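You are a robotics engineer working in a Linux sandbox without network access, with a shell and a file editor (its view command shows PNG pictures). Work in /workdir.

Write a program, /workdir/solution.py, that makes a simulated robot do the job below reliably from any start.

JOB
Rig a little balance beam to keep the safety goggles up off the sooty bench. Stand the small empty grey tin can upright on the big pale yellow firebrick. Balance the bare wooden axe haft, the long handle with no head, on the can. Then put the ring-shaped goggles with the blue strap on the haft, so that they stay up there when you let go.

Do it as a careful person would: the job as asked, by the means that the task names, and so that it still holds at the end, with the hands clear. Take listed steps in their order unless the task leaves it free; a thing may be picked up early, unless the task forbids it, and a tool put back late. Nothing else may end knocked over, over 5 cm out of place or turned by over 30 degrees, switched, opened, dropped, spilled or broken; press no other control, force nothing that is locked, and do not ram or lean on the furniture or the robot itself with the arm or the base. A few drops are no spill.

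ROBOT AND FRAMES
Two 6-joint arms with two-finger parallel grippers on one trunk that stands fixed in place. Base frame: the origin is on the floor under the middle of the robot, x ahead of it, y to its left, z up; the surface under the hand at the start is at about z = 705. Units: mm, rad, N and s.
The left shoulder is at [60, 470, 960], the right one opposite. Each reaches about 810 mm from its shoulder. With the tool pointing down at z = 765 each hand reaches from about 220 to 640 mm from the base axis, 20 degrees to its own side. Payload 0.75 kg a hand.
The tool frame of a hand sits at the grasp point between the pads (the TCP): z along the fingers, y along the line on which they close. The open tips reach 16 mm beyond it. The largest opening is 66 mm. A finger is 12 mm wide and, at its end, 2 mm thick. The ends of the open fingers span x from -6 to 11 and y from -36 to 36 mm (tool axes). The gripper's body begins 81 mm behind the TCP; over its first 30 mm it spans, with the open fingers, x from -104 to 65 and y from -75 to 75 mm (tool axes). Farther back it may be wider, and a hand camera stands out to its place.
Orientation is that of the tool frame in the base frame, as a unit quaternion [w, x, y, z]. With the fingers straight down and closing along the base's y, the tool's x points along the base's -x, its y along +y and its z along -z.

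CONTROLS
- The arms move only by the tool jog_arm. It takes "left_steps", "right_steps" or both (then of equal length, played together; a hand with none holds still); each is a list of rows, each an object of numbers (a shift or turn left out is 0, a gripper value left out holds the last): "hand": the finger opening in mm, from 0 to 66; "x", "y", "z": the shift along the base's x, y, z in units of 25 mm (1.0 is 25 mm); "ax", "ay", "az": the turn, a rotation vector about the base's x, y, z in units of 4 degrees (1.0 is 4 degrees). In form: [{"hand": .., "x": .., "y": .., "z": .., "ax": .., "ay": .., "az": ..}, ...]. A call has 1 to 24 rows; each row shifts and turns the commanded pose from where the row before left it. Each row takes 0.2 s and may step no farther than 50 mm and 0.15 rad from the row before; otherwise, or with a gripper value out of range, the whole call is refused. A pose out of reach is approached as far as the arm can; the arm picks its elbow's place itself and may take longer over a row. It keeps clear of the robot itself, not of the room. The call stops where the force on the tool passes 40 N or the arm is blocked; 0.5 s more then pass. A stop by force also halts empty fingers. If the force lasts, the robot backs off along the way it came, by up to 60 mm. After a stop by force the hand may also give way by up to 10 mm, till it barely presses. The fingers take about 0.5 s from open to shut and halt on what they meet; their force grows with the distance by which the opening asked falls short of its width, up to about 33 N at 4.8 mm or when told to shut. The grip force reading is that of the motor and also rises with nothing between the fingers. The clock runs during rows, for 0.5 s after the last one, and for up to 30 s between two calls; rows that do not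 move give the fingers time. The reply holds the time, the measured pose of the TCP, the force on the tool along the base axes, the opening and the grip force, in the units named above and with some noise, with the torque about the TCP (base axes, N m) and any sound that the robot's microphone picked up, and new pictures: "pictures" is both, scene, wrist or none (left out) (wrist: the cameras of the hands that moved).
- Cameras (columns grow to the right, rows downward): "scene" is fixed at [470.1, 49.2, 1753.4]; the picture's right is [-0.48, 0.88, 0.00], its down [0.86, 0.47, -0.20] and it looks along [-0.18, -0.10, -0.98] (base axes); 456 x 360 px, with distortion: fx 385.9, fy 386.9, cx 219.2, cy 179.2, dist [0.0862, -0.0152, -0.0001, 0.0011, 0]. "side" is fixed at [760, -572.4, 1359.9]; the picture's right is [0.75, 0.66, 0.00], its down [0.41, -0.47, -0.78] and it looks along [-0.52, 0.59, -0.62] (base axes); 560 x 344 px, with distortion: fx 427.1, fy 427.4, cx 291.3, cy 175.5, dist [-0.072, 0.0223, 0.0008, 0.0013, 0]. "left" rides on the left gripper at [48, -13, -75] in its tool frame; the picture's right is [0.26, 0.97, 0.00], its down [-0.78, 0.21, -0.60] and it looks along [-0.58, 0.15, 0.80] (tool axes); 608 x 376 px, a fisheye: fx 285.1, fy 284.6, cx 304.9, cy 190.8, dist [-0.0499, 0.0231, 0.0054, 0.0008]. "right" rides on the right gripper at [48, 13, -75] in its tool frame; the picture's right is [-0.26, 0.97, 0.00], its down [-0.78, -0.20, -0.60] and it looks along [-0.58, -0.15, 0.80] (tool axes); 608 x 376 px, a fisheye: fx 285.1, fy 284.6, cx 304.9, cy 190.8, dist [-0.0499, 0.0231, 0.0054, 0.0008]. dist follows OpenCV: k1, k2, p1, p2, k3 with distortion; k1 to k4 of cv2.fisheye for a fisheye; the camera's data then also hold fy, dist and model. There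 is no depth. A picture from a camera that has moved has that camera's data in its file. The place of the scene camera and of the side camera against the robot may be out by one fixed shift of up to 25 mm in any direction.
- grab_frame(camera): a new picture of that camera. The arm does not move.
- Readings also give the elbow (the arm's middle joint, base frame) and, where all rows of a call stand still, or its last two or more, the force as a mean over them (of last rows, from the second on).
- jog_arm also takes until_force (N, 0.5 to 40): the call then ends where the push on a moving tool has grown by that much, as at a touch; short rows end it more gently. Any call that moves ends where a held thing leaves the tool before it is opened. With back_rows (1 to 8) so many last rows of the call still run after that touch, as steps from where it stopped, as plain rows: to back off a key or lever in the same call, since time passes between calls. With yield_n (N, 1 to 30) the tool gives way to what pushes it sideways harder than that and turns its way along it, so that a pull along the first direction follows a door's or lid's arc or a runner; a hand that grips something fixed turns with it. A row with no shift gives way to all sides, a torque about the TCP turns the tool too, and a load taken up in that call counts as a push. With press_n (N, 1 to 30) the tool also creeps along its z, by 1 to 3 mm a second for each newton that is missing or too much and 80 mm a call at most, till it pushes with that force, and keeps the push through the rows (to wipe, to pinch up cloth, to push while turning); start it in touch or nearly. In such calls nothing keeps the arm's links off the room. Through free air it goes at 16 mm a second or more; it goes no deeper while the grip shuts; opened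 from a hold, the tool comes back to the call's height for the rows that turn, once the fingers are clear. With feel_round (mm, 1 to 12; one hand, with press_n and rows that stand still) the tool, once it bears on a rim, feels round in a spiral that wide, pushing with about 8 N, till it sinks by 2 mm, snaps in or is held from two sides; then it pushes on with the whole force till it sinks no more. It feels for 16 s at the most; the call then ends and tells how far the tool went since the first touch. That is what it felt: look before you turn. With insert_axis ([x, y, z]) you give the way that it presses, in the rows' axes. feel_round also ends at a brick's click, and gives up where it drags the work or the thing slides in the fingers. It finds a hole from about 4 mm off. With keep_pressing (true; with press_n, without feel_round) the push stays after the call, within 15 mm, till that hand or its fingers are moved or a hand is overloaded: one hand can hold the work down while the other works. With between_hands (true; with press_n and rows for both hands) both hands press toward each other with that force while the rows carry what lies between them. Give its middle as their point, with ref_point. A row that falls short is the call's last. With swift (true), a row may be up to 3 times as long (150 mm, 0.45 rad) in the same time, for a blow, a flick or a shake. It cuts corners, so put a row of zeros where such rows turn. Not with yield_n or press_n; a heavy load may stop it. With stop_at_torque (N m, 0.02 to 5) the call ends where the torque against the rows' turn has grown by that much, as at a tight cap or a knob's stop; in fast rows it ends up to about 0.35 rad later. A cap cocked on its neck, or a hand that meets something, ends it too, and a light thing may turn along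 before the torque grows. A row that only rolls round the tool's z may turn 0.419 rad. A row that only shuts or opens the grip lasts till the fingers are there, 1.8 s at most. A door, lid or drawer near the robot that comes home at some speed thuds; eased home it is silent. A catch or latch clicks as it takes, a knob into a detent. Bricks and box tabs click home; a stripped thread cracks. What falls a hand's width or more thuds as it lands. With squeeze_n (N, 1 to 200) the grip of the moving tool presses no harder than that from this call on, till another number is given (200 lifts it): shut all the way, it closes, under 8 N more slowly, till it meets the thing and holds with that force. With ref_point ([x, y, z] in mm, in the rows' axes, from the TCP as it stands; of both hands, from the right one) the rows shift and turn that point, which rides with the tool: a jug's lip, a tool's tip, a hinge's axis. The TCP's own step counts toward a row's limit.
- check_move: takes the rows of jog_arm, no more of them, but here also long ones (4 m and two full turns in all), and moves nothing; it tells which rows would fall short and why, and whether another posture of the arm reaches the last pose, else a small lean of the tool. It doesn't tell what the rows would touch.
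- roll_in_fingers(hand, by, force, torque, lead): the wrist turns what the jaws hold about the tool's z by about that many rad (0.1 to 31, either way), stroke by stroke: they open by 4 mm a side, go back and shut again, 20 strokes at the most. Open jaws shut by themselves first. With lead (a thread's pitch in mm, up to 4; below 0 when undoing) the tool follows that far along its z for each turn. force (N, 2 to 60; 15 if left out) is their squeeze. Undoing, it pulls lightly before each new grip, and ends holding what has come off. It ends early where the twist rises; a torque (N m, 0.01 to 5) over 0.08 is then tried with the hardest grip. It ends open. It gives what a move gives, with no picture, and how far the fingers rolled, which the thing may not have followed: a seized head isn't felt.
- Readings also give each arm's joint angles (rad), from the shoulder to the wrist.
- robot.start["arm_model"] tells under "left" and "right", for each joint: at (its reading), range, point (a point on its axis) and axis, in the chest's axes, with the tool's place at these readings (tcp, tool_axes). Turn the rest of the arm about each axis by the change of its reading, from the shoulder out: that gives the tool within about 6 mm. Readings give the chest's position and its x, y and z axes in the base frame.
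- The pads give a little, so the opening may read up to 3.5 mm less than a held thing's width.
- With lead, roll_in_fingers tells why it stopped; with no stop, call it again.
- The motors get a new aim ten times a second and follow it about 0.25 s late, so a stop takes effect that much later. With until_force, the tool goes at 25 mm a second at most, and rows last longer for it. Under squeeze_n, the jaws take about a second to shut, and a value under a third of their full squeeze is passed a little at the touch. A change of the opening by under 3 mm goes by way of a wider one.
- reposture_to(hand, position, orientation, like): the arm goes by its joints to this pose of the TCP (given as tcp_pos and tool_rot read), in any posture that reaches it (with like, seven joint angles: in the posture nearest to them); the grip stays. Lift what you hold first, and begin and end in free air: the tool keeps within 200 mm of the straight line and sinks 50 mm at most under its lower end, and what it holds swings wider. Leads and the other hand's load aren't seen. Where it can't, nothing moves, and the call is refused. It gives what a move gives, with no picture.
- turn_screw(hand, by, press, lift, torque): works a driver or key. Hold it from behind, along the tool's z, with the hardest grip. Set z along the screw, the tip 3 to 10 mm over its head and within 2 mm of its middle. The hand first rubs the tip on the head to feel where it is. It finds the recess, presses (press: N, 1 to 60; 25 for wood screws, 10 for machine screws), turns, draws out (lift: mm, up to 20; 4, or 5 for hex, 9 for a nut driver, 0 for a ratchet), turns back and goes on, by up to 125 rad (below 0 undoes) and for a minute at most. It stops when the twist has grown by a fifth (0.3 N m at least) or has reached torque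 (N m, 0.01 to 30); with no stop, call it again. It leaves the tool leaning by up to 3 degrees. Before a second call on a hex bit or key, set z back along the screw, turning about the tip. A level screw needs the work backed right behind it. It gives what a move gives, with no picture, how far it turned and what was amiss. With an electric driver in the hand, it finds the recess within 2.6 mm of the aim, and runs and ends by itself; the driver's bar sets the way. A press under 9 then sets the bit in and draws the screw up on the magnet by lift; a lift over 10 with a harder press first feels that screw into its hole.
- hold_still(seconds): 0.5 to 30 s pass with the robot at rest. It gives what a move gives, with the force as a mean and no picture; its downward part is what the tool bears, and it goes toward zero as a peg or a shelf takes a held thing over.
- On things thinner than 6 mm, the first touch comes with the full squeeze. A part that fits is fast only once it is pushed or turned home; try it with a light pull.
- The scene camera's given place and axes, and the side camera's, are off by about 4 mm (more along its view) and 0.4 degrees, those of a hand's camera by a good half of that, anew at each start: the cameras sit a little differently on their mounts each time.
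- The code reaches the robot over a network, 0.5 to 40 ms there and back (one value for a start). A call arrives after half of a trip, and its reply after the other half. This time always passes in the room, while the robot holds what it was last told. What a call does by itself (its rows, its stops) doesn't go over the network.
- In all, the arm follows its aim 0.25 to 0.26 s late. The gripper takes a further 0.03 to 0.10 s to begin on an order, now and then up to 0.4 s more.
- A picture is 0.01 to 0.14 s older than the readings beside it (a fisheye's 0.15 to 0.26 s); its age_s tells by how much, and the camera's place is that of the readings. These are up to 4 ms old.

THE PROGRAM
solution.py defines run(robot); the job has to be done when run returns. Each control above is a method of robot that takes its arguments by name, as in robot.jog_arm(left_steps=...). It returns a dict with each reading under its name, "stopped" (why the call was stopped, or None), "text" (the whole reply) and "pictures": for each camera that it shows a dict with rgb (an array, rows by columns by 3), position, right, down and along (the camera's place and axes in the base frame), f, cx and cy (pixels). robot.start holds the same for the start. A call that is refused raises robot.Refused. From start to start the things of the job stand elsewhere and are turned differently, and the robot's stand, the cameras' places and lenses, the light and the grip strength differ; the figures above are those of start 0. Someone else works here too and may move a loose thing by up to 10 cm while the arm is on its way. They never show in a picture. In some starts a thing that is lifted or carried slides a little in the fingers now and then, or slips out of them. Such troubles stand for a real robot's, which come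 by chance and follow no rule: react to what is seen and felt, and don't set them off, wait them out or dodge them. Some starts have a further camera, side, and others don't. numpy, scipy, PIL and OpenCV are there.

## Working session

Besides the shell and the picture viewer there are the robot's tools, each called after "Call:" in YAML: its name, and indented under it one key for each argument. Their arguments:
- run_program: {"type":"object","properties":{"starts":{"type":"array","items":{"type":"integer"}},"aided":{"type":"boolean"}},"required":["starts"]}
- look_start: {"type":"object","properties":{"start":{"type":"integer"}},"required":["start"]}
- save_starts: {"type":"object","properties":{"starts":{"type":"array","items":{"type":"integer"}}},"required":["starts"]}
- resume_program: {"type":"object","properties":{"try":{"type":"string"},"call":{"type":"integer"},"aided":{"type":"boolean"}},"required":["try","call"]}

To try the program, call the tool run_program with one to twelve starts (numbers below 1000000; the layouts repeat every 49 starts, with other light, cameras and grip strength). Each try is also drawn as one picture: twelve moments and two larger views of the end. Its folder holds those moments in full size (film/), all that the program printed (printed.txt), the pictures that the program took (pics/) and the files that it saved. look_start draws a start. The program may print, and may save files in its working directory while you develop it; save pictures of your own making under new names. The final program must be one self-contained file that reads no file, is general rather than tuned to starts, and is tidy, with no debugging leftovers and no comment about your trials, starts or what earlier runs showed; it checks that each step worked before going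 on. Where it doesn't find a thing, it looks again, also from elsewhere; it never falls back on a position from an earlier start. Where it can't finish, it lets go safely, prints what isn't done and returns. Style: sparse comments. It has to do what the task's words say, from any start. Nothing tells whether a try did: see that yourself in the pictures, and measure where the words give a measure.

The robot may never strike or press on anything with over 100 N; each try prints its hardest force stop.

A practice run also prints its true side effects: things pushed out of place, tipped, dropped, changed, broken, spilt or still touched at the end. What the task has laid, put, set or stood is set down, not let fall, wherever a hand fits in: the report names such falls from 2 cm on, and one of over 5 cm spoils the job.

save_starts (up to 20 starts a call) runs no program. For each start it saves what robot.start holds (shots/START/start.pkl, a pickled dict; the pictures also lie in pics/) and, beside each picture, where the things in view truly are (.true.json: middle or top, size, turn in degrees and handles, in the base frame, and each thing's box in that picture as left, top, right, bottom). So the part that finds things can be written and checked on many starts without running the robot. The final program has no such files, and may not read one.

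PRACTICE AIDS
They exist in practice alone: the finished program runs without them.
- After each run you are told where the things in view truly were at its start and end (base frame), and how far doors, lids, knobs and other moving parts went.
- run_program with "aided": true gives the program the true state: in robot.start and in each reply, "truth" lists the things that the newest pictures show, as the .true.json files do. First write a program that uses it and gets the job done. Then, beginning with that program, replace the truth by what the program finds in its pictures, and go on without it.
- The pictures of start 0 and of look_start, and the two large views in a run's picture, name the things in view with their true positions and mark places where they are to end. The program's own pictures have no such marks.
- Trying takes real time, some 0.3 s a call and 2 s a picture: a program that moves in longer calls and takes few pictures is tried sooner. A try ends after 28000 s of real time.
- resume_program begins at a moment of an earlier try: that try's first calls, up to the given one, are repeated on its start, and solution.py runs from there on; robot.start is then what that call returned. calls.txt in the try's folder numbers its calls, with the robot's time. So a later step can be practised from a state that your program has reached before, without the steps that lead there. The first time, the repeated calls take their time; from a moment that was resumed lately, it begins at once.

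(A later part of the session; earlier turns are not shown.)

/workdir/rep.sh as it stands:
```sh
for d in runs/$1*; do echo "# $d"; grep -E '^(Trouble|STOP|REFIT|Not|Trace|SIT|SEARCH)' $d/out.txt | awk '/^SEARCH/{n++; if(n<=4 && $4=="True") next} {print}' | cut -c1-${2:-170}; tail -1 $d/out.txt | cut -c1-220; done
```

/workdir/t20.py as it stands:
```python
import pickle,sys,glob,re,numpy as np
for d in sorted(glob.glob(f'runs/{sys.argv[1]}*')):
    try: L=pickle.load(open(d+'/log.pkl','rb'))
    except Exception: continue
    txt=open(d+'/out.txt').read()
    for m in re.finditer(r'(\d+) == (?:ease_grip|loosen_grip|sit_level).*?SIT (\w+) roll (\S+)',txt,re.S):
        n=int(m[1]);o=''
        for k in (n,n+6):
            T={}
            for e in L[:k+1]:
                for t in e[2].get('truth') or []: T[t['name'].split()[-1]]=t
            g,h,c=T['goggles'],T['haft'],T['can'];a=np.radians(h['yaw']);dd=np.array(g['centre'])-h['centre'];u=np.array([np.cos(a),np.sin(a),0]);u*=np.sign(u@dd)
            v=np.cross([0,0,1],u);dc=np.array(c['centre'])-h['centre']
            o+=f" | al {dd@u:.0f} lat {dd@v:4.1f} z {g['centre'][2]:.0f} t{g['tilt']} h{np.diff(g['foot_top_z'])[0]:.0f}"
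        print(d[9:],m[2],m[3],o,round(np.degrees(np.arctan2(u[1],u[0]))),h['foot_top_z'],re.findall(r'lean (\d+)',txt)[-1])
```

Call:
run_program:
  starts: [47,16,43,41,42,44,45,46,48,50,51,52]
  aided: true

```text
start 47: the program ran to its end; ended at 438 s after 283 calls; force stops 0; side effects: none; picture: runs/028_start47/film.png
truly, at the start (base frame, mm): tin water can middle [538.0, -340.0, 765.0], turned 80.0 degrees; yellow firebrick middle [539.0, 16.0, 737.0], turned 74.0 degrees; hickory axe haft middle [396.0, 242.0, 716.0], turned 87.0 degrees; safety goggles middle [540.0, 260.0, 742.0], turned 1.0 degrees
truly, at the end (base frame, mm): tin water can middle [548.0, 46.0, 829.0], turned 61.0 degrees; yellow firebrick middle [539.0, 16.0, 737.0], turned 74.0 degrees; hickory axe haft middle [549.0, 47.0, 899.0], turned -74.0 degrees; safety goggles middle [554.0, 30.0, 937.0], turned -163.0 degrees; vice jaw middle [252.0, 740.0, 775.0], slid to 0.0 (shut 0.0, open 80.0); beeswax tin middle [430.0, -620.0, 716.0], turned -90.0 degrees; vice screw bar middle [177.0, 740.0, 751.0], turned to 0.0 degrees (shut 0.0, open 200.0)
truly, parts that move: vice jaw slides from 0 (shut) to 80 (open) mm: 0 at the start, 0 to 0 on the way, 0 at the end; vice screw bar turns from 0 (shut) to 200 (open) degrees: 0 at the start, 0 to 0 on the way, 0 at the end; forge door turns from 0 (shut) to 100 (open) degrees: 0 at the start, 0 to 0 on the way, 0 at the end; calliper leg turns from 0 (shut) to 60 (open) degrees: 0 at the start, 0 to 0 on the way, 0 at the end

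start 16: the program ran to its end; ended at 276 s after 187 calls; force stops 0; side effects: none; picture: runs/028_start16/film.png
truly, at the start (base frame, mm): tin water can middle [508.0, -367.0, 765.0], turned -89.0 degrees; yellow firebrick middle [513.0, -18.0, 737.0], turned -77.0 degrees; hickory axe haft middle [325.0, -288.0, 716.0], turned -85.0 degrees; safety goggles middle [364.0, 231.0, 742.0], turned 74.0 degrees; centre punch middle [635.0, 0.0, 711.0], turned 0.0 degrees; round hot punch middle [680.0, -35.0, 714.0], turned 0.0 degrees; cross-pein hammer middle [665.0, 290.0, 721.0], turned -90.0 degrees; ball-pein hammer middle [650.0, -317.0, 717.0], turned 90.0 degrees; beeswax tin middle [380.0, -670.0, 716.0], turned -90.0 degrees
truly, at the end (base frame, mm): tin water can middle [512.0, -18.0, 829.0], turned -102.0 degrees; yellow firebrick middle [513.0, -18.0, 737.0], turned -77.0 degrees; hickory axe haft middle [513.0, -16.0, 899.0], turned 60.0 degrees; safety goggles middle [501.0, -33.0, 937.0], turned 151.0 degrees; vice jaw middle [202.0, 690.0, 775.0], slid to 0.0 (shut 0.0, open 80.0); beeswax tin middle [380.0, -670.0, 716.0], turned -90.0 degrees; outside callipers middle [428.0, 619.0, 709.0], turned 90.0 degrees; calliper leg middle [450.0, 586.0, 707.0], turned to 0.0 degrees (shut 0.0, open 60.0); vice screw bar middle [127.0, 690.0, 751.0], turned to 0.0 degrees (shut 0.0, open 200.0)
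truly, parts that move: vice jaw slides from 0 (shut) to 80 (open) mm: 0 at the start, 0 to 0 on the way, 0 at the end; calliper leg turns from 0 (shut) to 60 (open) degrees: 0 at the start, 0 to 0 on the way, 0 at the end; vice screw bar turns from 0 (shut) to 200 (open) degrees: 0 at the start, 0 to 0 on the way, 0 at the end; forge door turns from 0 (shut) to 100 (open) degrees: 0 at the start, 0 to 0 on the way, 0 at the end

start 43: the program ran to its end; ended at 415 s after 234 calls; force stops 3, the hardest at 40 N; side effects: none; picture: runs/028_start43/film.png
truly, at the start (base frame, mm): tin water can middle [493.0, -215.0, 765.0], turned 55.0 degrees; yellow firebrick middle [505.0, 41.0, 737.0], turned 102.0 degrees; hickory axe haft middle [318.0, -112.0, 716.0], turned -91.0 degrees; safety goggles middle [387.0, 310.0, 742.0], turned -149.0 degrees; ball-pein hammer middle [650.0, -267.0, 717.0], turned 90.0 degrees; centre punch middle [635.0, 50.0, 711.0], turned 0.0 degrees; round hot punch middle [680.0, 15.0, 714.0], turned 0.0 degrees; bottom fuller middle [750.0, -200.0, 749.0], turned -90.0 degrees; lid middle [755.0, -310.0, 781.0], turned -90.0 degrees
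truly, at the end (base frame, mm): tin water can middle [514.0, 43.0, 829.0], turned 108.0 degrees; yellow firebrick middle [505.0, 41.0, 737.0], turned 102.0 degrees; hickory axe haft middle [518.0, 23.0, 899.0], turned -79.0 degrees; safety goggles middle [387.0, 311.0, 742.0], turned -154.0 degrees; vice jaw middle [202.0, 740.0, 775.0], slid to 0.0 (shut 0.0, open 80.0); beeswax tin middle [380.0, -620.0, 716.0], turned -90.0 degrees; outside callipers middle [428.0, 668.0, 709.0], turned 90.0 degrees; calliper leg middle [450.0, 636.0, 707.0], turned to 0.0 degrees (shut 0.0, open 60.0)
truly, parts that move: vice jaw slides from 0 (shut) to 80 (open) mm: 0 at the start, 0 to 0 on the way, 0 at the end; calliper leg turns from 0 (shut) to 60 (open) degrees: 0 at the start, 0 to 0 on the way, 0 at the end; forge door turns from 0 (shut) to 100 (open) degrees: 0 at the start, 0 to 0 on the way, 0 at the end; vice screw bar turns from 0 (shut) to 200 (open) degrees: 0 at the start, 0 to 0 on the way, 0 at the end
Trouble: haft out of place
Trouble: left arm held up
Trouble: no way to take the haft
Trouble: no way to take the haft
Trouble: no way to take the haft
Trouble: no way to take the haft
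Trouble: no way to take the haft
Trouble: no way to take the haft
Not done: haft on the can.
Not done: goggles on the haft.

start 41: the program ran to its end; ended at 400 s after 281 calls; force stops 0; side effects: none; picture: runs/028_start41/film.png
truly, at the start (base frame, mm): tin water can middle [499.0, -239.0, 765.0], turned 92.0 degrees; yellow firebrick middle [566.0, -54.0, 737.0], turned 83.0 degrees; hickory axe haft middle [355.0, -233.0, 716.0], turned -93.0 degrees; safety goggles middle [482.0, 288.0, 742.0], turned 146.0 degrees; centre punch middle [685.0, 50.0, 711.0], turned 0.0 degrees; beeswax tin middle [430.0, -620.0, 716.0], turned -90.0 degrees; lid middle [805.0, -310.0, 781.0], turned -90.0 degrees; cross-pein hammer middle [715.0, 340.0, 721.0], turned -90.0 degrees; forge door middle [785.0, -600.0, 887.0], turned to 0.0 degrees (shut 0.0, open 100.0); ball-pein hammer middle [700.0, -267.0, 717.0], turned 90.0 degrees; borax tub middle [805.0, -310.0, 744.0], turned -90.0 degrees; round hot punch middle [730.0, 15.0, 714.0], turned 0.0 degrees; bottom fuller middle [800.0, -200.0, 749.0], turned -90.0 degrees
truly, at the end (base frame, mm): tin water can middle [569.0, -56.0, 829.0], turned 96.0 degrees; yellow firebrick middle [566.0, -54.0, 737.0], turned 83.0 degrees; hickory axe haft middle [567.0, -63.0, 899.0], turned 61.0 degrees; safety goggles middle [562.0, -69.0, 937.0], turned 150.0 degrees; vice jaw middle [252.0, 740.0, 775.0], slid to 0.0 (shut 0.0, open 80.0); beeswax tin middle [430.0, -620.0, 716.0], turned -90.0 degrees; vice screw bar middle [177.0, 740.0, 751.0], turned to 0.0 degrees (shut 0.0, open 200.0)
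truly, parts that move: forge door turns from 0 (shut) to 100 (open) degrees: 0 at the start, 0 to 0 on the way, 0 at the end; vice jaw slides from 0 (shut) to 80 (open) mm: 0 at the start, 0 to 0 on the way, 0 at the end; vice screw bar turns from 0 (shut) to 200 (open) degrees: 0 at the start, 0 to 0 on the way, 0 at the end; calliper leg turns from 0 (shut) to 60 (open) degrees: 0 at the start, 0 to 0 on the way, 0 at the end
Trouble: can moved

start 42: the program ran to its end; ended at 372 s after 254 calls; force stops 0; side effects: none; picture: runs/028_start42/film.png
truly, at the start (base frame, mm): tin water can middle [519.0, -282.0, 765.0], turned -80.0 degrees; yellow firebrick middle [475.0, -24.0, 737.0], turned -48.0 degrees; hickory axe haft middle [325.0, 165.0, 716.0], turned 90.0 degrees; safety goggles middle [468.0, 273.0, 742.0], turned -10.0 degrees; ball-pein hammer middle [650.0, -317.0, 717.0], turned 90.0 degrees; centre punch middle [635.0, 0.0, 711.0], turned 0.0 degrees
truly, at the end (base frame, mm): tin water can middle [437.0, 19.0, 829.0], turned -44.0 degrees; yellow firebrick middle [475.0, -24.0, 737.0], turned -48.0 degrees; hickory axe haft middle [436.0, 20.0, 899.0], turned -45.0 degrees; safety goggles middle [449.0, 9.0, 937.0], turned -134.0 degrees; vice jaw middle [202.0, 690.0, 775.0], slid to 0.0 (shut 0.0, open 80.0); outside callipers middle [428.0, 618.0, 709.0], turned 90.0 degrees; calliper leg middle [450.0, 586.0, 707.0], turned to 0.0 degrees (shut 0.0, open 60.0); beeswax tin middle [380.0, -670.0, 716.0], turned -90.0 degrees; vice screw bar middle [127.0, 690.0, 751.0], turned to 0.0 degrees (shut 0.0, open 200.0)
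truly, parts that move: vice jaw slides from 0 (shut) to 80 (open) mm: 0 at the start, 0 to 0 on the way, 0 at the end; calliper leg turns from 0 (shut) to 60 (open) degrees: 0 at the start, 0 to 0 on the way, 0 at the end; vice screw bar turns from 0 (shut) to 200 (open) degrees: 0 at the start, 0 to 0 on the way, 0 at the end; forge door turns from 0 (shut) to 100 (open) degrees: 0 at the start, 0 to 0 on the way, 0 at the end
Trouble: goggles not at the expected place

start 44: the program ran to its end; ended at 326 s after 229 calls; force stops 0; side effects: none; picture: runs/028_start44/film.png
truly, at the start (base frame, mm): tin water can middle [499.0, -292.0, 765.0], turned 92.0 degrees; yellow firebrick middle [475.0, 1.0, 737.0], turned -87.0 degrees; hickory axe haft middle [324.0, -277.0, 716.0], turned -97.0 degrees; safety goggles middle [398.0, 280.0, 742.0], turned 71.0 degrees; centre punch middle [635.0, 50.0, 711.0], turned 0.0 degrees; forge door middle [735.0, -600.0, 887.0], turned to 0.0 degrees (shut 0.0, open 100.0); lid middle [755.0, -310.0, 781.0], turned -90.0 degrees; beeswax tin middle [380.0, -620.0, 716.0], turned -90.0 degrees; round hot punch middle [680.0, 15.0, 714.0], turned 0.0 degrees
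truly, at the end (base frame, mm): tin water can middle [475.0, 3.0, 829.0], turned 174.0 degrees; yellow firebrick middle [475.0, 1.0, 737.0], turned -87.0 degrees; hickory axe haft middle [475.0, 1.0, 899.0], turned -120.0 degrees; safety goggles middle [466.0, -15.0, 937.0], turned 151.0 degrees; beeswax tin middle [380.0, -620.0, 716.0], turned -90.0 degrees; vice jaw middle [202.0, 740.0, 775.0], slid to 0.0 (shut 0.0, open 80.0); outside callipers middle [428.0, 668.0, 709.0], turned 90.0 degrees; wax brush middle [372.0, -716.0, 711.0], turned -5.0 degrees; calliper leg middle [450.0, 636.0, 707.0], turned to 0.0 degrees (shut 0.0, open 60.0)
truly, parts that move: forge door turns from 0 (shut) to 100 (open) degrees: 0 at the start, 0 to 0 on the way, 0 at the end; vice jaw slides from 0 (shut) to 80 (open) mm: 0 at the start, 0 to 0 on the way, 0 at the end; calliper leg turns from 0 (shut) to 60 (open) degrees: 0 at the start, 0 to 0 on the way, 0 at the end
Trouble: can moved

start 45: the program ran to its end; ended at 311 s after 222 calls; force stops 0; side effects: none; picture: runs/028_start45/film.png
truly, at the start (base frame, mm): tin water can middle [501.0, -188.0, 765.0], turned -108.0 degrees; yellow firebrick middle [500.0, 0.0, 737.0], turned -90.0 degrees; hickory axe haft middle [369.0, -242.0, 716.0], turned -100.0 degrees; safety goggles middle [486.0, 300.0, 742.0], turned -179.0 degrees
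truly, at the end (base frame, mm): tin water can middle [500.0, -28.0, 829.0], turned -70.0 degrees; yellow firebrick middle [500.0, 0.0, 737.0], turned -90.0 degrees; hickory axe haft middle [498.0, -28.0, 899.0], turned -119.0 degrees; safety goggles middle [489.0, -42.0, 937.0], turned 152.0 degrees; beeswax tin middle [380.0, -620.0, 716.0], turned -90.0 degrees; vice jaw middle [202.0, 740.0, 775.0], slid to 0.0 (shut 0.0, open 80.0); outside callipers middle [428.0, 668.0, 709.0], turned 90.0 degrees; calliper leg middle [450.0, 636.0, 707.0], turned to 0.0 degrees (shut 0.0, open 60.0)
truly, parts that move: vice jaw slides from 0 (shut) to 80 (open) mm: 0 at the start, 0 to 0 on the way, 0 at the end; calliper leg turns from 0 (shut) to 60 (open) degrees: 0 at the start, 0 to 0 on the way, 0 at the end

start 46: the program ran to its end; ended at 243 s after 171 calls; force stops 0; side effects: none; picture: runs/028_start46/film.png
truly, at the start (base frame, mm): tin water can middle [491.0, -258.0, 765.0], turned 87.0 degrees; yellow firebrick middle [500.0, 50.0, 737.0], turned -90.0 degrees; hickory axe haft middle [368.0, -201.0, 716.0], turned -87.0 degrees; safety goggles middle [475.0, 310.0, 742.0], turned -76.0 degrees; centre punch middle [635.0, 100.0, 711.0], turned 0.0 degrees
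truly, at the end (base frame, mm): tin water can middle [500.0, 24.0, 829.0], turned 26.0 degrees; yellow firebrick middle [500.0, 50.0, 737.0], turned -90.0 degrees; hickory axe haft middle [501.0, 23.0, 899.0], turned -120.0 degrees; safety goggles middle [492.0, 7.0, 937.0], turned 151.0 degrees; beeswax tin middle [380.0, -570.0, 716.0], turned -90.0 degrees; wax brush middle [372.0, -666.0, 711.0], turned -5.0 degrees
truly, parts that move: vice jaw slides from 0 (shut) to 80 (open) mm: 0 at the start, 0 to 0 on the way, 0 at the end; forge door turns from 0 (shut) to 100 (open) degrees: 0 at the start, 0 to 0 on the way, 0 at the end; calliper leg turns from 0 (shut) to 60 (open) degrees: 0 at the start, 0 to 0 on the way, 0 at the end

start 48: the program ran to its end; ended at 323 s after 222 calls; force stops 0; side effects: none; picture: runs/028_start48/film.png
truly, at the start (base frame, mm): tin water can middle [504.0, -319.0, 765.0], turned 39.0 degrees; yellow firebrick middle [499.0, 16.0, 737.0], turned -87.0 degrees; hickory axe haft middle [321.0, 385.0, 716.0], turned 100.0 degrees; safety goggles middle [504.0, 266.0, 742.0], turned -86.0 degrees; cross-pein hammer middle [665.0, 390.0, 721.0], turned -90.0 degrees; centre punch middle [635.0, 100.0, 711.0], turned 0.0 degrees; ball-pein hammer middle [650.0, -217.0, 717.0], turned 90.0 degrees
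truly, at the end (base frame, mm): tin water can middle [498.0, 47.0, 829.0], turned 82.0 degrees; yellow firebrick middle [499.0, 16.0, 737.0], turned -87.0 degrees; hickory axe haft middle [496.0, 49.0, 899.0], turned -45.0 degrees; safety goggles middle [511.0, 35.0, 937.0], turned -135.0 degrees; beeswax tin middle [380.0, -570.0, 716.0], turned -90.0 degrees; wax brush middle [372.0, -666.0, 711.0], turned -5.0 degrees
truly, parts that move: forge door turns from 0 (shut) to 100 (open) degrees: 0 at the start, 0 to 0 on the way, 0 at the end; forge gas knob turns from 0 (shut) to 90 (open) degrees: 0 at the start, 0 to 0 on the way, 0 at the end; igniter button slides from 0 (shut) to 2 (open) mm: -0 at the start, -0 to -0 on the way, -0 at the end; calliper leg turns from 0 (shut) to 60 (open) degrees: 0 at the start, 0 to 0 on the way, 0 at the end; vice jaw slides from 0 (shut) to 80 (open) mm: 0 at the start, 0 to 0 on the way, 0 at the end; vice screw bar turns from 0 (shut) to 200 (open) degrees: 0 at the start, 0 to 0 on the way, 0 at the end
Trouble: can moved
Trouble: haft slipped out of the fingers

start 50: the program ran to its end; ended at 422 s after 294 calls; force stops 0; side effects: none; picture: runs/028_start50/film.png
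truly, at the start (base frame, mm): tin water can middle [475.0, -232.0, 765.0], turned 92.0 degrees; yellow firebrick middle [500.0, 0.0, 737.0], turned -90.0 degrees; hickory axe haft middle [364.0, -214.0, 716.0], turned -87.0 degrees; safety goggles middle [389.0, 286.0, 742.0], turned 30.0 degrees; ball-pein hammer middle [650.0, -267.0, 717.0], turned 90.0 degrees; lid middle [755.0, -310.0, 781.0], turned -90.0 degrees; bottom fuller middle [750.0, -200.0, 749.0], turned -90.0 degrees; borax tub middle [755.0, -310.0, 744.0], turned -90.0 degrees; round hot punch middle [680.0, 15.0, 714.0], turned 0.0 degrees; centre punch middle [635.0, 50.0, 711.0], turned 0.0 degrees
truly, at the end (base frame, mm): tin water can middle [498.0, -28.0, 829.0], turned 111.0 degrees; yellow firebrick middle [500.0, 0.0, 737.0], turned -90.0 degrees; hickory axe haft middle [495.0, -31.0, 899.0], turned 53.0 degrees; safety goggles middle [486.0, -41.0, 937.0], turned 145.0 degrees; beeswax tin middle [380.0, -620.0, 716.0], turned -90.0 degrees; vice jaw middle [202.0, 740.0, 775.0], slid to 0.0 (shut 0.0, open 80.0); outside callipers middle [428.0, 668.0, 709.0], turned 90.0 degrees; wax brush middle [372.0, -716.0, 711.0], turned -5.0 degrees
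truly, parts that move: vice jaw slides from 0 (shut) to 80 (open) mm: 0 at the start, 0 to 0 on the way, 0 at the end; calliper leg turns from 0 (shut) to 60 (open) degrees: 0 at the start, 0 to 0 on the way, 0 at the end; forge door turns from 0 (shut) to 100 (open) degrees: 0 at the start, 0 to 0 on the way, 0 at the end
Trouble: haft slipped out of the fingers
Trouble: haft slipped out of the fingers

start 51: the program ran to its end; ended at 328 s after 220 calls; force stops 0; side effects: none; picture: runs/028_start51/film.png
truly, at the start (base frame, mm): tin water can middle [493.0, -365.0, 765.0], turned 70.0 degrees; yellow firebrick middle [427.0, 95.0, 737.0], turned 6.0 degrees; hickory axe haft middle [371.0, -230.0, 716.0], turned -90.0 degrees; safety goggles middle [390.0, 283.0, 742.0], turned 24.0 degrees; centre punch middle [635.0, 50.0, 711.0], turned 0.0 degrees; cross-pein hammer middle [665.0, 340.0, 721.0], turned -90.0 degrees
truly, at the end (base frame, mm): tin water can middle [399.0, 93.0, 829.0], turned 97.0 degrees; yellow firebrick middle [427.0, 95.0, 737.0], turned 6.0 degrees; hickory axe haft middle [399.0, 90.0, 899.0], turned -120.0 degrees; safety goggles middle [391.0, 74.0, 937.0], turned 152.0 degrees; beeswax tin middle [380.0, -620.0, 716.0], turned -90.0 degrees; vice jaw middle [202.0, 740.0, 775.0], slid to 0.0 (shut 0.0, open 80.0); outside callipers middle [428.0, 668.0, 709.0], turned 90.0 degrees; calliper leg middle [450.0, 636.0, 707.0], turned to 0.0 degrees (shut 0.0, open 60.0)
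truly, parts that move: vice jaw slides from 0 (shut) to 80 (open) mm: 0 at the start, 0 to 0 on the way, 0 at the end; calliper leg turns from 0 (shut) to 60 (open) degrees: 0 at the start, 0 to 0 on the way, 0 at the end; forge door turns from 0 (shut) to 100 (open) degrees: 0 at the start, 0 to 0 on the way, 0 at the end; vice screw bar turns from 0 (shut) to 200 (open) degrees: 0 at the start, 0 to 0 on the way, 0 at the end

start 52: the program ran to its end; ended at 312 s after 208 calls; force stops 0; side effects: none; picture: runs/028_start52/film.png
truly, at the start (base frame, mm): tin water can middle [493.0, -383.0, 765.0], turned 116.0 degrees; yellow firebrick middle [494.0, 28.0, 737.0], turned 90.0 degrees; hickory axe haft middle [291.0, 313.0, 716.0], turned 94.0 degrees; safety goggles middle [510.0, 295.0, 742.0], turned -2.0 degrees; centre punch middle [635.0, 50.0, 711.0], turned 0.0 degrees; cross-pein hammer middle [665.0, 340.0, 721.0], turned -90.0 degrees
truly, at the end (base frame, mm): tin water can middle [496.0, 57.0, 829.0], turned -160.0 degrees; yellow firebrick middle [494.0, 28.0, 737.0], turned 90.0 degrees; hickory axe haft middle [496.0, 58.0, 899.0], turned -45.0 degrees; safety goggles middle [509.0, 46.0, 937.0], turned -135.0 degrees; beeswax tin middle [380.0, -620.0, 716.0], turned -90.0 degrees; vice jaw middle [202.0, 740.0, 775.0], slid to 0.0 (shut 0.0, open 80.0); outside callipers middle [428.0, 669.0, 709.0], turned 90.0 degrees; calliper leg middle [450.0, 636.0, 707.0], turned to 0.0 degrees (shut 0.0, open 60.0)
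truly, parts that move: vice jaw slides from 0 (shut) to 80 (open) mm: 0 at the start, 0 to 0 on the way, 0 at the end; calliper leg turns from 0 (shut) to 60 (open) degrees: 0 at the start, 0 to 0 on the way, 0 at the end; forge door turns from 0 (shut) to 100 (open) degrees: 0 at the start, 0 to 0 on the way, 0 at the end
```

```bash
cd /workdir; sh rep.sh 028 | cut -c1-170; python t20.py 028
```

```text
# runs/028_start16
REFIT haft side [249.0, 0.76] [246.0, 0.88]
SIT True roll -4.3 notch [-42.5   1.1  24.8] true tilt 9
truth [('can', [512.0, -18.0, 829.0], 0, -102.0), ('haft', [513.0, -16.0, 899.0], 5, 60.0), ('goggles', [501.0, -33.0, 937.0], 9, 151.0)]
# runs/028_start41
REFIT can right [158.0, 0.0] [100.0, 0.99]
Trouble: can moved
REFIT haft right [76.0, 0.54] [68.0, 1.0]
SIT False roll 7.4 notch [-46.3   4.3  24.5] true tilt 10
SIT True roll 0.5 notch [-47.6  -0.3  25.3] true tilt 7
truth [('can', [569.0, -56.0, 829.0], 0, 96.0), ('haft', [567.0, -63.0, 899.0], 5, 61.0), ('goggles', [562.0, -69.0, 937.0], 7, 150.0)]
# runs/028_start42
Trouble: goggles not at the expected place
SEARCH 138 goggles: True  b[ 3 -2 -1] c[ 3 -1  0]t0/0 h[ 2 -2  1]t0/5 g[5 0 0]t0/1 ([394.0, 297.0, 742.0], 1) 1s
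REFIT goggles left [48.0, 0.64] [52.0, 0.98]
SIT True roll 2.6 notch [-37.9   2.2  25.7] true tilt 7
truth [('can', [437.0, 19.0, 829.0], 0, -44.0), ('haft', [436.0, 20.0, 899.0], 5, -45.0), ('goggles', [449.0, 9.0, 937.0], 7, -134.0)]
# runs/028_start43
REFIT haft scene [89.0, 0.29] [100.0, 0.94]
REFIT haft side [205.0, 0.42] [206.0, 0.71]
REFIT goggles left [113.0, 0.25] [108.0, 0.95]
REFIT haft left [103.0, 0.45] [106.0, 0.72]
Trouble: haft out of place
STOP stopped in row 3 (left hand): the force on the tool passed its limit at 40 N (the readings are from after the stop); the commanded pose is now the measured one
Trouble: left arm held up
STOP stopped in row 3 (left hand): the force on the tool passed its limit at 40 N (the readings are from after the stop); the commanded pose is now the measured one
STOP stopped in row 3 (left hand): the force on the tool passed its limit at 40 N (the readings are from after the stop); the commanded pose is now the measured one
SEARCH 174 haft: True  b[-1 -4 -1] c[ 0 -4  0]t0/0 h[ 141  247 -164]t0/5 ([518.0, 23.0, 899.0], 5) 36s
SEARCH 178 goggles: True  b[-1 -4 -1] c[ 0 -4  0]t0/0 h[ 141  247 -164]t0/5 g[-1 -4  1]t1/1 ([387.0, 311.0, 742.0], 1) 61s
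Trouble: no way to take the haft
Trouble: no way to take the haft
Trouble: no way to take the haft
SEARCH 198 haft: True  b[-5 -3 -1] c[-4 -3  0]t0/0 h[ 137  245 -164]t0/5 ([518.0, 23.0, 899.0], 5) 22s
SEARCH 202 goggles: True  b[-5 -3 -1] c[-4 -3  0]t0/0 h[ 137  245 -164]t0/5 g[-5 -3  0]t0/1 ([387.0, 311.0, 742.0], 1) 30s
Trouble: no way to take the haft
Trouble: no way to take the haft
Trouble: no way to take the haft
SEARCH 222 haft: True  b[-6 -2 -1] c[-5 -2  0]t0/0 h[ 143  253 -171]t0/5 ([518.0, 23.0, 899.0], 5) 16s
SEARCH 226 goggles: True  b[-6 -2 -1] c[-5 -2  0]t0/0 h[ 143  253 -171]t0/5 g[-6 -3  0]t0/1 ([387.0, 311.0, 742.0], 1) 24s
Not done: haft on the can.
Not done: goggles on the haft.
truth [('can', [514.0, 43.0, 829.0], 0, 108.0), ('haft', [518.0, 23.0, 899.0], 5, -79.0), ('goggles', [387.0, 311.0, 742.0], 1, -154.0)]
# runs/028_start44
REFIT can right [152.0, 0.0] [192.0, 0.97]
Trouble: can moved
SIT False roll 7.3 notch [37.2 -3.3 24.8] true tilt 10
SIT True roll 0.4 notch [39.2 -0.6 25.2] true tilt 7
truth [('can', [475.0, 3.0, 829.0], 0, 174.0), ('haft', [475.0, 1.0, 899.0], 5, -120.0), ('goggles', [466.0, -15.0, 937.0], 7, 151.0)]
# runs/028_start45
REFIT haft left [78.0, 0.69] [79.0, 0.87]
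SIT True roll -3.3 notch [45.2 -1.2 24.2] true tilt 8
truth [('can', [500.0, -28.0, 829.0], 0, -70.0), ('haft', [498.0, -28.0, 899.0], 5, -119.0), ('goggles', [489.0, -42.0, 937.0], 8, 152.0)]
# runs/028_start46
SIT True roll 0.4 notch [39.2 -0.8 25.2] true tilt 7
truth [('can', [500.0, 24.0, 829.0], 0, 26.0), ('haft', [501.0, 23.0, 899.0], 5, -120.0), ('goggles', [492.0, 7.0, 937.0], 7, 151.0)]
# runs/028_start47
SIT True roll -0.3 notch [-38.5   2.6  24.8] true tilt 7
truth [('can', [548.0, 46.0, 829.0], 0, 61.0), ('haft', [549.0, 47.0, 899.0], 5, -74.0), ('goggles', [554.0, 30.0, 937.0], 7, -163.0)]
# runs/028_start48
REFIT can right [131.0, 0.04] [159.0, 0.84]
Trouble: can moved
Trouble: haft slipped out of the fingers
SEARCH 109 haft: True  b[-7 -1  0] c[-7 -1  0]t0/0 h[-4  2  1]t1/5 g[-4 -1  0]t0/1 ([321.0, 384.0, 716.0], 5) 26s
REFIT haft left [102.0, 0.83] [109.0, 0.9]
REFIT haft left [101.0, 0.84] [109.0, 0.9]
SIT True roll 2.0 notch [-36.2   1.1  24.7] true tilt 7
truth [('can', [498.0, 47.0, 829.0], 0, 82.0), ('haft', [496.0, 49.0, 899.0], 5, -45.0), ('goggles', [511.0, 35.0, 937.0], 7, -135.0)]
# runs/028_start50
Trouble: haft slipped out of the fingers
SEARCH 106 haft: True  b[ 0 -2  0] c[-1 -2  0]t0/0 h[-1 -2  3]t1/5 g[1 0 0]t0/1 ([371.0, -213.0, 716.0], 5) 55s
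Trouble: haft slipped out of the fingers
SEARCH 135 haft: True  b[-1 -6  0] c[-2 -6  0]t0/0 h[-1 -4  6]t1/5 ([380.0, -211.0, 716.0], 5) 32s
SEARCH 139 goggles: True  b[-1 -6  0] c[-2 -6  0]t0/0 h[-1 -4  6]t1/5 g[-1 -4  0]t0/1 ([389.0, 286.0, 742.0], 1) 2s
SIT False roll -6.4 notch [-45.3   0.8  25. ] true tilt 10
SIT True roll -4.0 notch [-47.2   2.3  24.8] true tilt 9
truth [('can', [498.0, -28.0, 829.0], 0, 111.0), ('haft', [495.0, -31.0, 899.0], 5, 53.0), ('goggles', [486.0, -41.0, 937.0], 9, 145.0)]
# runs/028_start51
SIT True roll 0.3 notch [38.5 -0.9 25.2] true tilt 7
truth [('can', [399.0, 93.0, 829.0], 0, 97.0), ('haft', [399.0, 90.0, 899.0], 5, -120.0), ('goggles', [391.0, 74.0, 937.0], 7, 152.0)]
# runs/028_start52
SIT False roll 10.6 notch [-37.9   5.4  25. ] true tilt 13
SIT True roll 2.3 notch [-38.8   0.1  26. ] true tilt 7
truth [('can', [496.0, 57.0, 829.0], 0, -160.0), ('haft', [496.0, 58.0, 899.0], 5, -45.0), ('goggles', [509.0, 46.0, 937.0], 7, -135.0)]
start16 True -4.3  | al 21 lat  0.3 z 942 t11 h105 | al 21 lat -1.9 z 937 t9 h108 -120 [886.0, 912.0] 40
start41 False 7.4  | al 10 lat  1.0 z 941 t11 h106 | al 8 lat  6.0 z 936 t10 h113 -121 [886.0, 911.0] 55
start41 True 0.5  | al 10 lat -2.6 z 941 t11 h107 | al 8 lat -1.5 z 937 t7 h96 -119 [886.0, 911.0] 55
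start42 True 2.6  | al 18 lat -0.0 z 941 t10 h103 | al 17 lat  1.4 z 937 t7 h101 -45 [886.0, 912.0] 10
start44 False 7.3  | al 19 lat  1.6 z 943 t10 h105 | al 19 lat  0.7 z 937 t10 h115 -120 [886.0, 912.0] 30
start44 True 0.4  | al 18 lat  0.2 z 941 t10 h106 | al 18 lat  0.2 z 937 t7 h95 -120 [886.0, 912.0] 30
start45 True -3.3  | al 16 lat -0.2 z 942 t10 h104 | al 17 lat -1.1 z 937 t8 h105 -119 [886.0, 912.0] 40
start46 True 0.4  | al 17 lat -0.3 z 940 t10 h104 | al 18 lat  0.2 z 937 t7 h95 -120 [886.0, 911.0] 30
start47 True -0.3  | al 20 lat -0.4 z 943 t11 h104 | al 18 lat  0.1 z 937 t7 h96 -74 [886.0, 911.0] 45
start48 True 2.0  | al 21 lat  0.7 z 945 t10 h104 | al 21 lat  0.7 z 937 t7 h100 -45 [886.0, 911.0] 25
start50 False -6.4  | al 14 lat -0.6 z 942 t11 h105 | al 14 lat -3.4 z 937 t10 h115 -127 [886.0, 911.0] 45
start50 True -4.0  | al 12 lat  1.8 z 941 t11 h105 | al 13 lat -1.2 z 937 t9 h109 -127 [886.0, 911.0] 45
start51 True 0.3  | al 17 lat  1.9 z 943 t10 h105 | al 18 lat  1.1 z 937 t7 h95 -120 [886.0, 912.0] 5
start52 False 10.6  | al 18 lat  3.5 z 944 t10 h102 | al 18 lat  8.5 z 936 t13 h123 -45 [886.0, 911.0] 0
start52 True 2.3  | al 18 lat  1.4 z 940 t10 h103 | al 18 lat  0.7 z 937 t7 h101 -45 [886.0, 911.0] 0
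```

View /workdir/runs/028_start43/film.png

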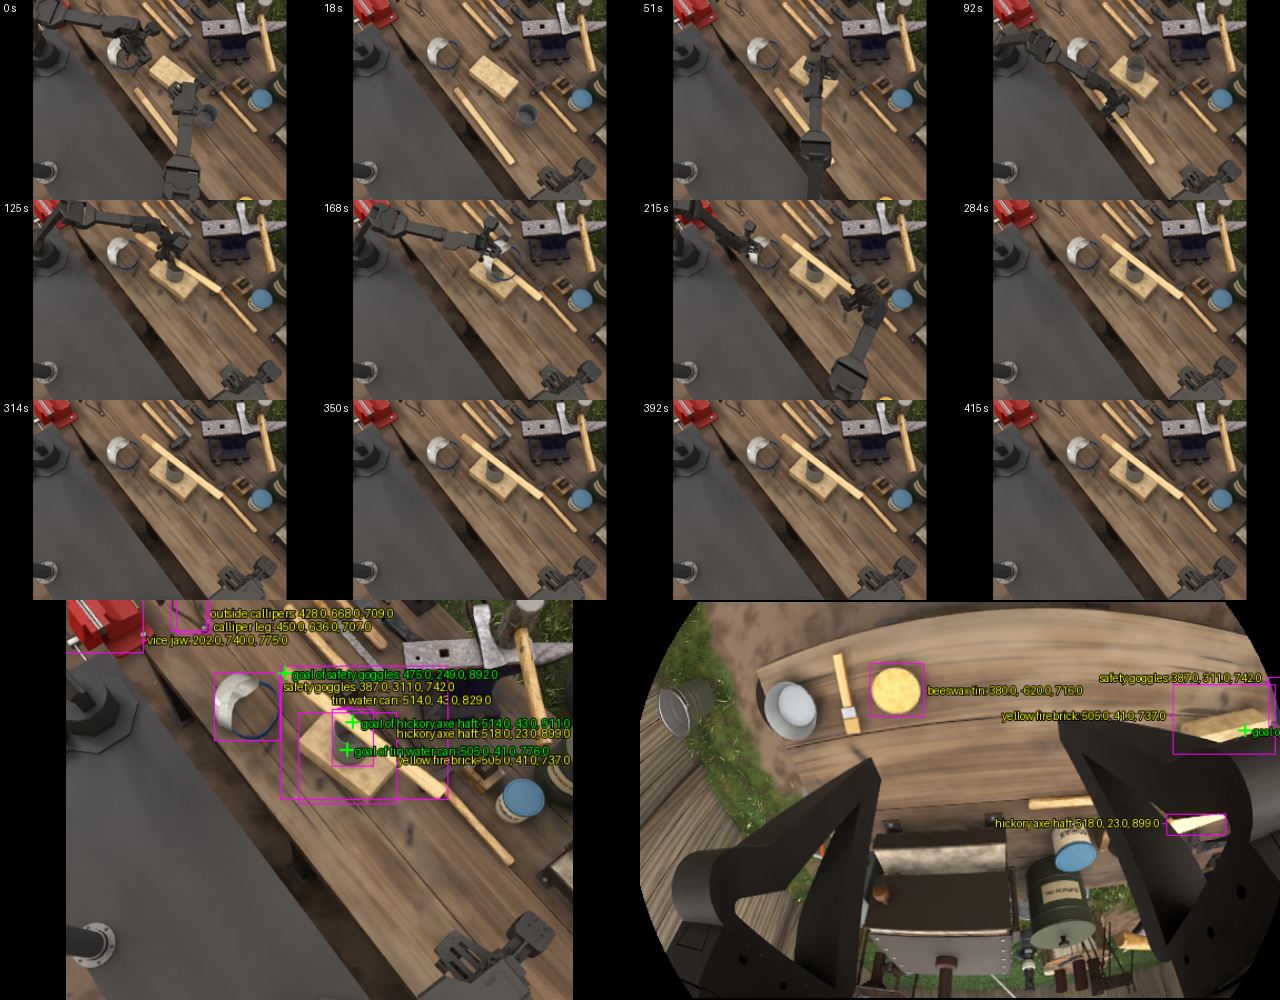

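```bash
cd /workdir; sed -n '/^ 9[0-9] /,$p' runs/028_start43/out.txt | awk 'NR<=110' | cut -c1-175
```

```text
 90   left  b0:0.00 c0:0.00 h67:0.83 g0:0.00   b[-1  0  0] c[0 0 0]t0/0 h*[-1  0  0]t1/10 g[0 0 0]t0/1
 91   scene b98:1.00 c61:0.93 h84:0.99 g117:0.89   b[-1  0  0] c[0 0 0]t0/0 h*[-1 -1  0]t1/10 g[0 0 0]t0/1
 92   side  b138:1.00 c104:0.94 h136:0.95 g196:0.91   b[-1  0  0] c[0 0 0]t0/0 h*[-1  0  0]t1/10 g[0 0 0]t0/1
 92 == carry haft left
 94 l n31 to [514  44 946] miss [-0.1  7.  -4.1] [0.4 0.4 0.4] F[-20  14  -6] w28.3 play[ 3 21  7  5  3  6]
 95   left  b0:0.00 c59:0.98 h67:0.99 g0:0.00   b[-1  0  0] c[0 1 0]t0/0 h*[-1  0  0]t1/11 g[0 0 0]t0/1
 96   scene b89:1.00 c32:0.95 h105:0.97 g172:0.91   b[-1  0  0] c[0 1 0]t0/0 h*[-1  0  0]t1/11 g[-1  0  0]t0/1
 97   side  b124:1.00 c66:1.00 h171:0.92 g162:0.91   b[-1  0  0] c[0 1 0]t0/0 h*[-2  0  2]t1/11 g[-1  0  0]t0/1
 97 == set_down haft left
 98 l n7 to [513  44 926] miss [-0.3 -0.4  0.9] [-0.   0.3 -0.2] F[-2  1  2] w28.3 play[ 3 21  7  5  3  6]
 99   left  b0:0.00 c83:0.99 h68:0.98 g0:0.00   b[-1  0  0] c[0 1 0]t0/0 h*[-1 -1  0]t0/11 g[-1  0  0]t0/1
100 l n1 to [513  44 921] miss [-0.4  0.4 -1.9] [ 0.1  0.  -0.1] F[ 3 -2  4] w28.3 play[ 3 21  9  5  4  7]
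101 l n1 to [513  44 921] miss [-0.4 -0.  -0.2] [ 0.2 -0.  -0.1] F[ 3 -3  5] w28.3 play[ 3 21  8  5  3  6]
102   left  b0:0.00 c82:1.00 h67:0.99 g0:0.00   b[-1  0  0] c[0 1 0]t0/0 h*[-1  0  0]t0/11 g[0 0 0]t0/1
103 l n3 to [513  44 914] miss [-0.6  0.5 -0.7] [ 0.  -0.2 -0.2] F[ 4 -2  6] w28.3 play[ 3 21  8  5  3  6]
104   left  b0:0.00 c83:0.99 h68:0.99 g0:0.00   b[-1  0  0] c[0 1 0]t0/0 h*[-1 -1  0]t0/11 g[0 0 0]t0/1
104 == let_go left
104 == fingers left 56 5
       width 55.8
106 l n7 to [509  54 952] miss [-4.8  0.7 -3.7] [-0.   0.4 -0.4] F[ 3 -3 -8] w55.8 play[ 3 21  8  5  3  6]
107 l n4 to [514  54 996] miss [-1.1  0.8 -1.4] [ 0.3  0.  -0.1] F[-2  0 -9] w55.8 play[ 3 21  8  5  3  6]
108   left  b0:0.00 c82:0.98 h80:0.96 g0:0.00   b[-1  0  0] c[0 1 0]t0/0 h[-1  2  0]t0/5 g[0 0 0]t0/1
108 == survey
109 l n18 to [ 300  480 1080] miss [  2.4   0.1 -16. ] [-1.3  1.3  1.3] F[ 2 -2 -8] w55.8 play[ 3 21  8  5  3  6]
110   scene b74:1.00 c42:0.95 h191:0.91 g177:0.92   b[-1  0  0] c[0 1 0]t0/0 h[-1  1  0]t0/5 g[-1  0  0]t0/1
111   side  b102:1.00 c82:0.98 h249:0.89 g166:0.93   b[-1  0  0] c[0 1 0]t0/0 h[-1  1  1]t0/5 g[ 0 -1  0]t0/1
112   left  b7:0.86 c14:0.86 h0:0.00 g142:0.96   b[-1  0  0] c[0 0 0]t0/0 h[-1  1  1]t0/5 g[ 0 -1  0]t0/1
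113   right b5:0.80 c21:1.00 h0:0.00 g0:0.00   b[-1  0  0] c[0 0 0]t0/0 h[-1  1  1]t0/5 g[ 0 -1  0]t0/1
PLAN goggles c0.9 1.57 left lean 30 at [  0. -59.  60.] op 66 0s
113 == pick_up goggles
113 == fingers left 66
       width 66.1
115 l n11 to [322 339 855] miss [ 1.9 -2.9  5.9] [-0.8 -0.4 -0.1] F[-8 10  4] w66.1 play[ 3 21  8  5  3  6]
116   left  b0:0.00 c0:0.00 h0:0.00 g97:0.98   b[ 0 -1  0] c[1 0 0]t0/0 h[-1  0  1]t0/5 g[ 0 -2  0]t0/1
117   scene b74:1.00 c43:0.90 h192:0.92 g146:0.90   b[ 0 -1 -1] c[1 0 0]t0/0 h[-1  0  1]t0/5 g[ 0 -2  0]t0/1
118   side  b102:1.00 c81:0.99 h249:0.91 g164:0.94   b[ 0 -1 -1] c[1 0 0]t0/0 h[-1  0  1]t0/5 g[ 0 -2  0]t0/1
119 l n7 to [346 352 807] miss [ 0.3  0.4 -0.4] [ 0.  -0.2 -0. ] F[-8  5  6] w66.1 play[ 3 21  8  5  3  6]
120   left  b0:0.00 c0:0.00 h0:0.00 g113:0.95   b[ 0 -1 -1] c[1 0 0]t0/0 h[-1  0  1]t0/5 g[ 0 -2  0]t0/1
121 l n6 to [357 359 765] miss [ 0.1 -0.3  0. ] [ 0.4 -0.1 -0.4] F[-8  4  7] w66.1 play[ 3 21  8  5  3  6]
122   left  b0:0.00 c0:0.00 h0:0.00 g118:0.93   b[ 0 -1 -1] c[ 1 -1  0]t0/0 h[-1  0  1]t0/5 g[ 0 -2  0]t0/1
123 l n1 to [357 358 765] miss [0.4 0.  0.7] [-0.  -0.3  0.2] F[-6  8  5] w66.1 play[ 4 21  8  4  4  4]
123 == grasp goggles left 42 25
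123 == fingers left 0
       width 43.9
125   left  b0:0.00 c0:0.00 h0:0.00 g112:0.98   b[ 0 -1 -1] c[ 1 -1  0]t0/0 h[-1 -1  1]t0/5 g*[ 0 -3 -1]t1/1
126 l n5 to [357 358 789] miss [ 1.3  0.8 -0.7] [ 0.5  0.1 -0.1] F[  9  -6 -12] w43.9 play[ 4 21  8  4  4  4]
127   left  b0:0.00 c0:0.00 h0:0.00 g111:0.96   b[ 0 -1 -1] c[ 1 -1  0]t0/0 h[-1 -1  1]t0/5 g*[-1 -3  0]t1/1
128   scene b74:1.00 c45:0.94 h192:0.91 g117:0.87   b[ 0 -1 -1] c[ 1 -1  0]t0/0 h[ 0 -1  1]t0/5 g*[ 0 -2  0]t1/1
129   side  b101:1.00 c82:0.98 h249:0.90 g131:0.99   b[ 0 -1 -1] c[ 1 -1  0]t0/0 h[-1 -1  1]t0/5 g*[ 0 -2  0]t0/1
129 == carry goggles left
131 l n43 to [503  83 987] miss [-2.3  4.7 12.2] [-0.2 -0.  -0.5] F[ 5 -9  8] w44.0 play[ 4 21  8  4  4  4]
132   left  b16:1.00 c0:0.00 h92:0.04 g115:0.18 MISSING ['haft', 'goggles']  b[ 0 -1 -1] c[ 0  0 -1]t0/1 h[-6 22 -1]t0/8 g*[-3 -3 24]t10/3
REFIT haft scene [89.0, 0.29] [100.0, 0.94]
133   scene b63:1.00 c25:0.93 h100:0.94 g133:0.94   b[ 0 -1 -1] c[ 0  0 -1]t0/1 h[ 1 -2 -1]t0/7 g*[-10  -6  21]t8/3
REFIT haft side [205.0, 0.42] [206.0, 0.71]
134   side  b96:1.00 c50:1.00 h206:0.71 g132:0.96   b[ 1 -2 -1] c[ 1 -1 -1]t0/1 h[-2  3 -1]t0/7 g*[ 1 -1  1]t4/4
134 == seat_goggles left
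134 == watch left
134 == fingers right 66
       width 65.8
136 r n18 to [ 507 -157  977] miss [-2.8  0.4 20. ] [ 1.4 -1.5  0.3] F[-17  -7  -1] w65.8 play[ 2 23 10  9  5  3]
WATCH ['right', 'left']
137   right b44:1.00 c84:0.98 h181:0.85 g176:0.70   b[ 1 -1 -1] c[ 1  0 -1]t0/1 h[0 0 1]t4/7 g*[ 2  0 -1]t4/4
REFIT goggles left [113.0, 0.25] [108.0, 0.95]
138   left  b29:0.67 c9:0.00 h97:0.48 g110:0.96   b[ 1 -1 -1] c[ 2  0 -1]t0/1 h[1 0 1]t4/7 g*[  4   1 -10]t3/4
139   scene b63:1.00 c26:0.87 h44:0.85 g134:0.93   b[ 1 -1 -1] c[ 1  0 -1]t0/1 h[ 1 -1  1]t4/7 g*[ 4  1 -9]t4/4
140   side  b95:1.00 c49:1.00 h212:0.81 g134:0.94   b[ 1 -1 -1] c[ 1  0 -1]t0/1 h[0 0 1]t4/7 g*[ 1 -1 -3]t3/4
141 l n12 to [507  79 980] miss [-1.9 -1.4  2.3] [-0.7 -0.7  0.2] F[ 18 -21   1] w43.5 play[ 4 21  8  4  4  4]
142 l n1 to [507  79 980] miss [ 1.   0.  -1.3] [0.1 0.1 0. ] F[ 11 -13  -2] w43.5 play[ 3 19  6  4  3  4]
143 l n1 to [507  79 980] miss [-0.2 -1.4 -1.2] [0.1 0.1 0.1] F[-5  4  1] w43.5 play[ 3 22  9  4  5  4]
144 l n1 to [507  79 980] miss [-1.  -0.5 -1.7] [-0.  -0.1 -0.1] F[-14  18  -7] w43.5 play[ 4 21  6  5  4  5]
145 l n1 to [507  79 980] miss [-0.4  2.  -2. ] [ 0.4  0.2 -0. ] F[ 10 -10   5] w43.5 play[ 3 21  9  5  3  4]
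146 l n1 to [507  79 980] miss [ 1.1 -0.9  4.2] [-0.3 -0.2  0. ] F[ 13 -16   1] w43.5 play[ 3 21  6  5  3  5]
147   right b41:1.00 c103:0.98 h186:0.10 g124:0.63 MISSING ['haft']  b[ 1 -1 -1] c[ 1 -1  0]t0/0 h[ 0 -3  2]t4/5 g*[2 0 0]t10/11
REFIT haft left [103.0, 0.45] [106.0, 0.72]
148   left  b30:1.00 c10:0.55 h106:0.72 g108:0.89   b[ 1 -1 -1] c[ 1 -1  0]t0/0 h[-8 48  2]t4/5 g*[ 2 -1  0]t10/11
Trouble: haft out of place
151 l n50 to [357 358 789] miss [  3.5  -4.7 -11. ] [0.3 0.3 0.6] F[-8 10  4] w43.5 play[ 3 21  6  5  3  5]
152 l n8 to [357 358 764] miss [ -5.6   1.6 -12.5] [0.2 2.  0.1] F[-13  13  31] w43.0 play[ 3 21  6  5  3  5]
STOP stopped in row 3 (left hand): the force on the tool passed its limit at 40 N (the readings are from after the stop); the commanded pose is now the measured one
153 l n2 to [357 358 764] miss [ -7.8   2.2 -11.9] [0.4 2.1 0. ] F[ 6 -5 -2] w42.8 play[ 3 21  6  5  3  5]
154 l n2 to [357 358 764] miss [ -7.    2.2 -11.5] [0.3 1.9 0.2] F[ 2  3 25] w42.8 play[ 3 21  6  5  3  5]
Trouble: left arm held up
155 l n2 to [357 358 789] miss [ 8.8 -3.3  9.8] [-0.2 -1.8 -0.7] F[  7  -3 -10] w42.7 play[ 3 21  6  5  3  5]
156 l n4 to [357 358 764] miss [-6.4  1.4 -9.9] [-0.   1.6  0.8] F[-15   8  34] w43.0 play[ 3 21  6  5  3  5]
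STOP stopped in row 3 (left hand): the force on the tool passed its limit at 40 N (the readings are from after the stop); the commanded pose is now the measured one
157 l n2 to [357 358 764] miss [-7.   1.9 -9.3] [0.1 1.7 0.4] F[ 3 -2  1] w43.1 play[ 3 21  6  5  3  5]
158 l n2 to [357 358 764] miss [-6.   1.9 -8.8] [0.1 1.7 0.2] F[-1  5 27] w43.1 play[ 3 21  6  5  3  5]
159 l n2 to [357 358 764] miss [-5.4  2.3 -7.5] [0.6 1.  0.1] F[-1  6 32] w43.1 play[ 3 21  6  5  3  5]
STOP stopped in row 3 (left hand): the force on the tool passed its limit at 40 N (the readings are from after the stop); the commanded pose is now the measured one
160 l n2 to [357 358 764] miss [-5.4  2.  -7. ] [ 0.6  1.2 -0.2] F[ 1 -3  1] w42.9 play[ 3 21  6  5  3  5]
161 l n2 to [357 358 764] miss [-5.2  2.4 -6.7] [ 0.6  1.3 -0.1] F[ 2  0 19] w43.2 play[ 3 21  6  5  3  5]
161 == let_go left
161 == fingers left 66 5
       width 65.9
163 l n7 to [346 353 800] miss [-0.8  1.6 -3.4] [ 0.5  1.  -0.3] F[  9  -5 -11] w65.9 play[ 3 21  6  5  3  5]
164 l n4 to [346 351 843] miss [1.2 0.1 0.5] [ 0.  -0.6  0. ] F[ -1   2 -11] w65.9 play[ 3 21  6  5  3  5]
164 == survey
165 l n16 to [ 300  480 1080] miss [-5.8  1.3  2. ] [ 0.8 -0.5 -0.5] F[-11  -1 -10] w65.9 play[ 3 21  6  5  3  5]
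166 r n17 to [ 300 -480 1080] miss [ -0.6   2.5 -20.6] [ 1.9  0.7 -1.1] F[ 1  1 -8] w65.8 play[ 2 23 10  9  5  3]
167   scene b99:0.78 c68:0.68   b[ 0 -1 -1] c[ 1 -1  0]t0/0
168   side  b136:0.75 c105:0.77   b[-1 -1 -1] c[ 0 -2  0]t0/0
169   left  b8:1.00 c40:1.00   b[-1 -4 -1] c[ 0 -4  0]t0/0
170   right b0:0.00 c0:0.00   b[-1 -4 -1] c[ 0 -4  0]t0/0
170 == find haft
SEARCH 174 haft: True  b[-1 -4 -1] c[ 0 -4  0]t0/0 h[ 141  247 -164]t0/5 ([518.0, 23.0, 899.0], 5) 36s
174 == find goggles
SEARCH 178 goggles: True  b[-1 -4 -1] c[ 0 -4  0]t0/0 h[ 141  247 -164]t0/5 g[-1 -4  1]t1/1 ([387.0, 311.0, 742.0], 1) 61s
179   scene b99:0.78 c61:0.62 h151:0.60 g171:0.94   b[-3 -4 -1] c[-2 -5  0]t0/0 h[ 144  248 -169]t1/5 g[-1 -3 -5]t1/1
180   side  b136:0.75 c104:0.76 h0:0.00 g195:0.87   b[-2 -4 -1] c[-1 -4  0]t0/0 h[ 145  249 -169]t1/5 g[-2 -4  1]t0/1
```

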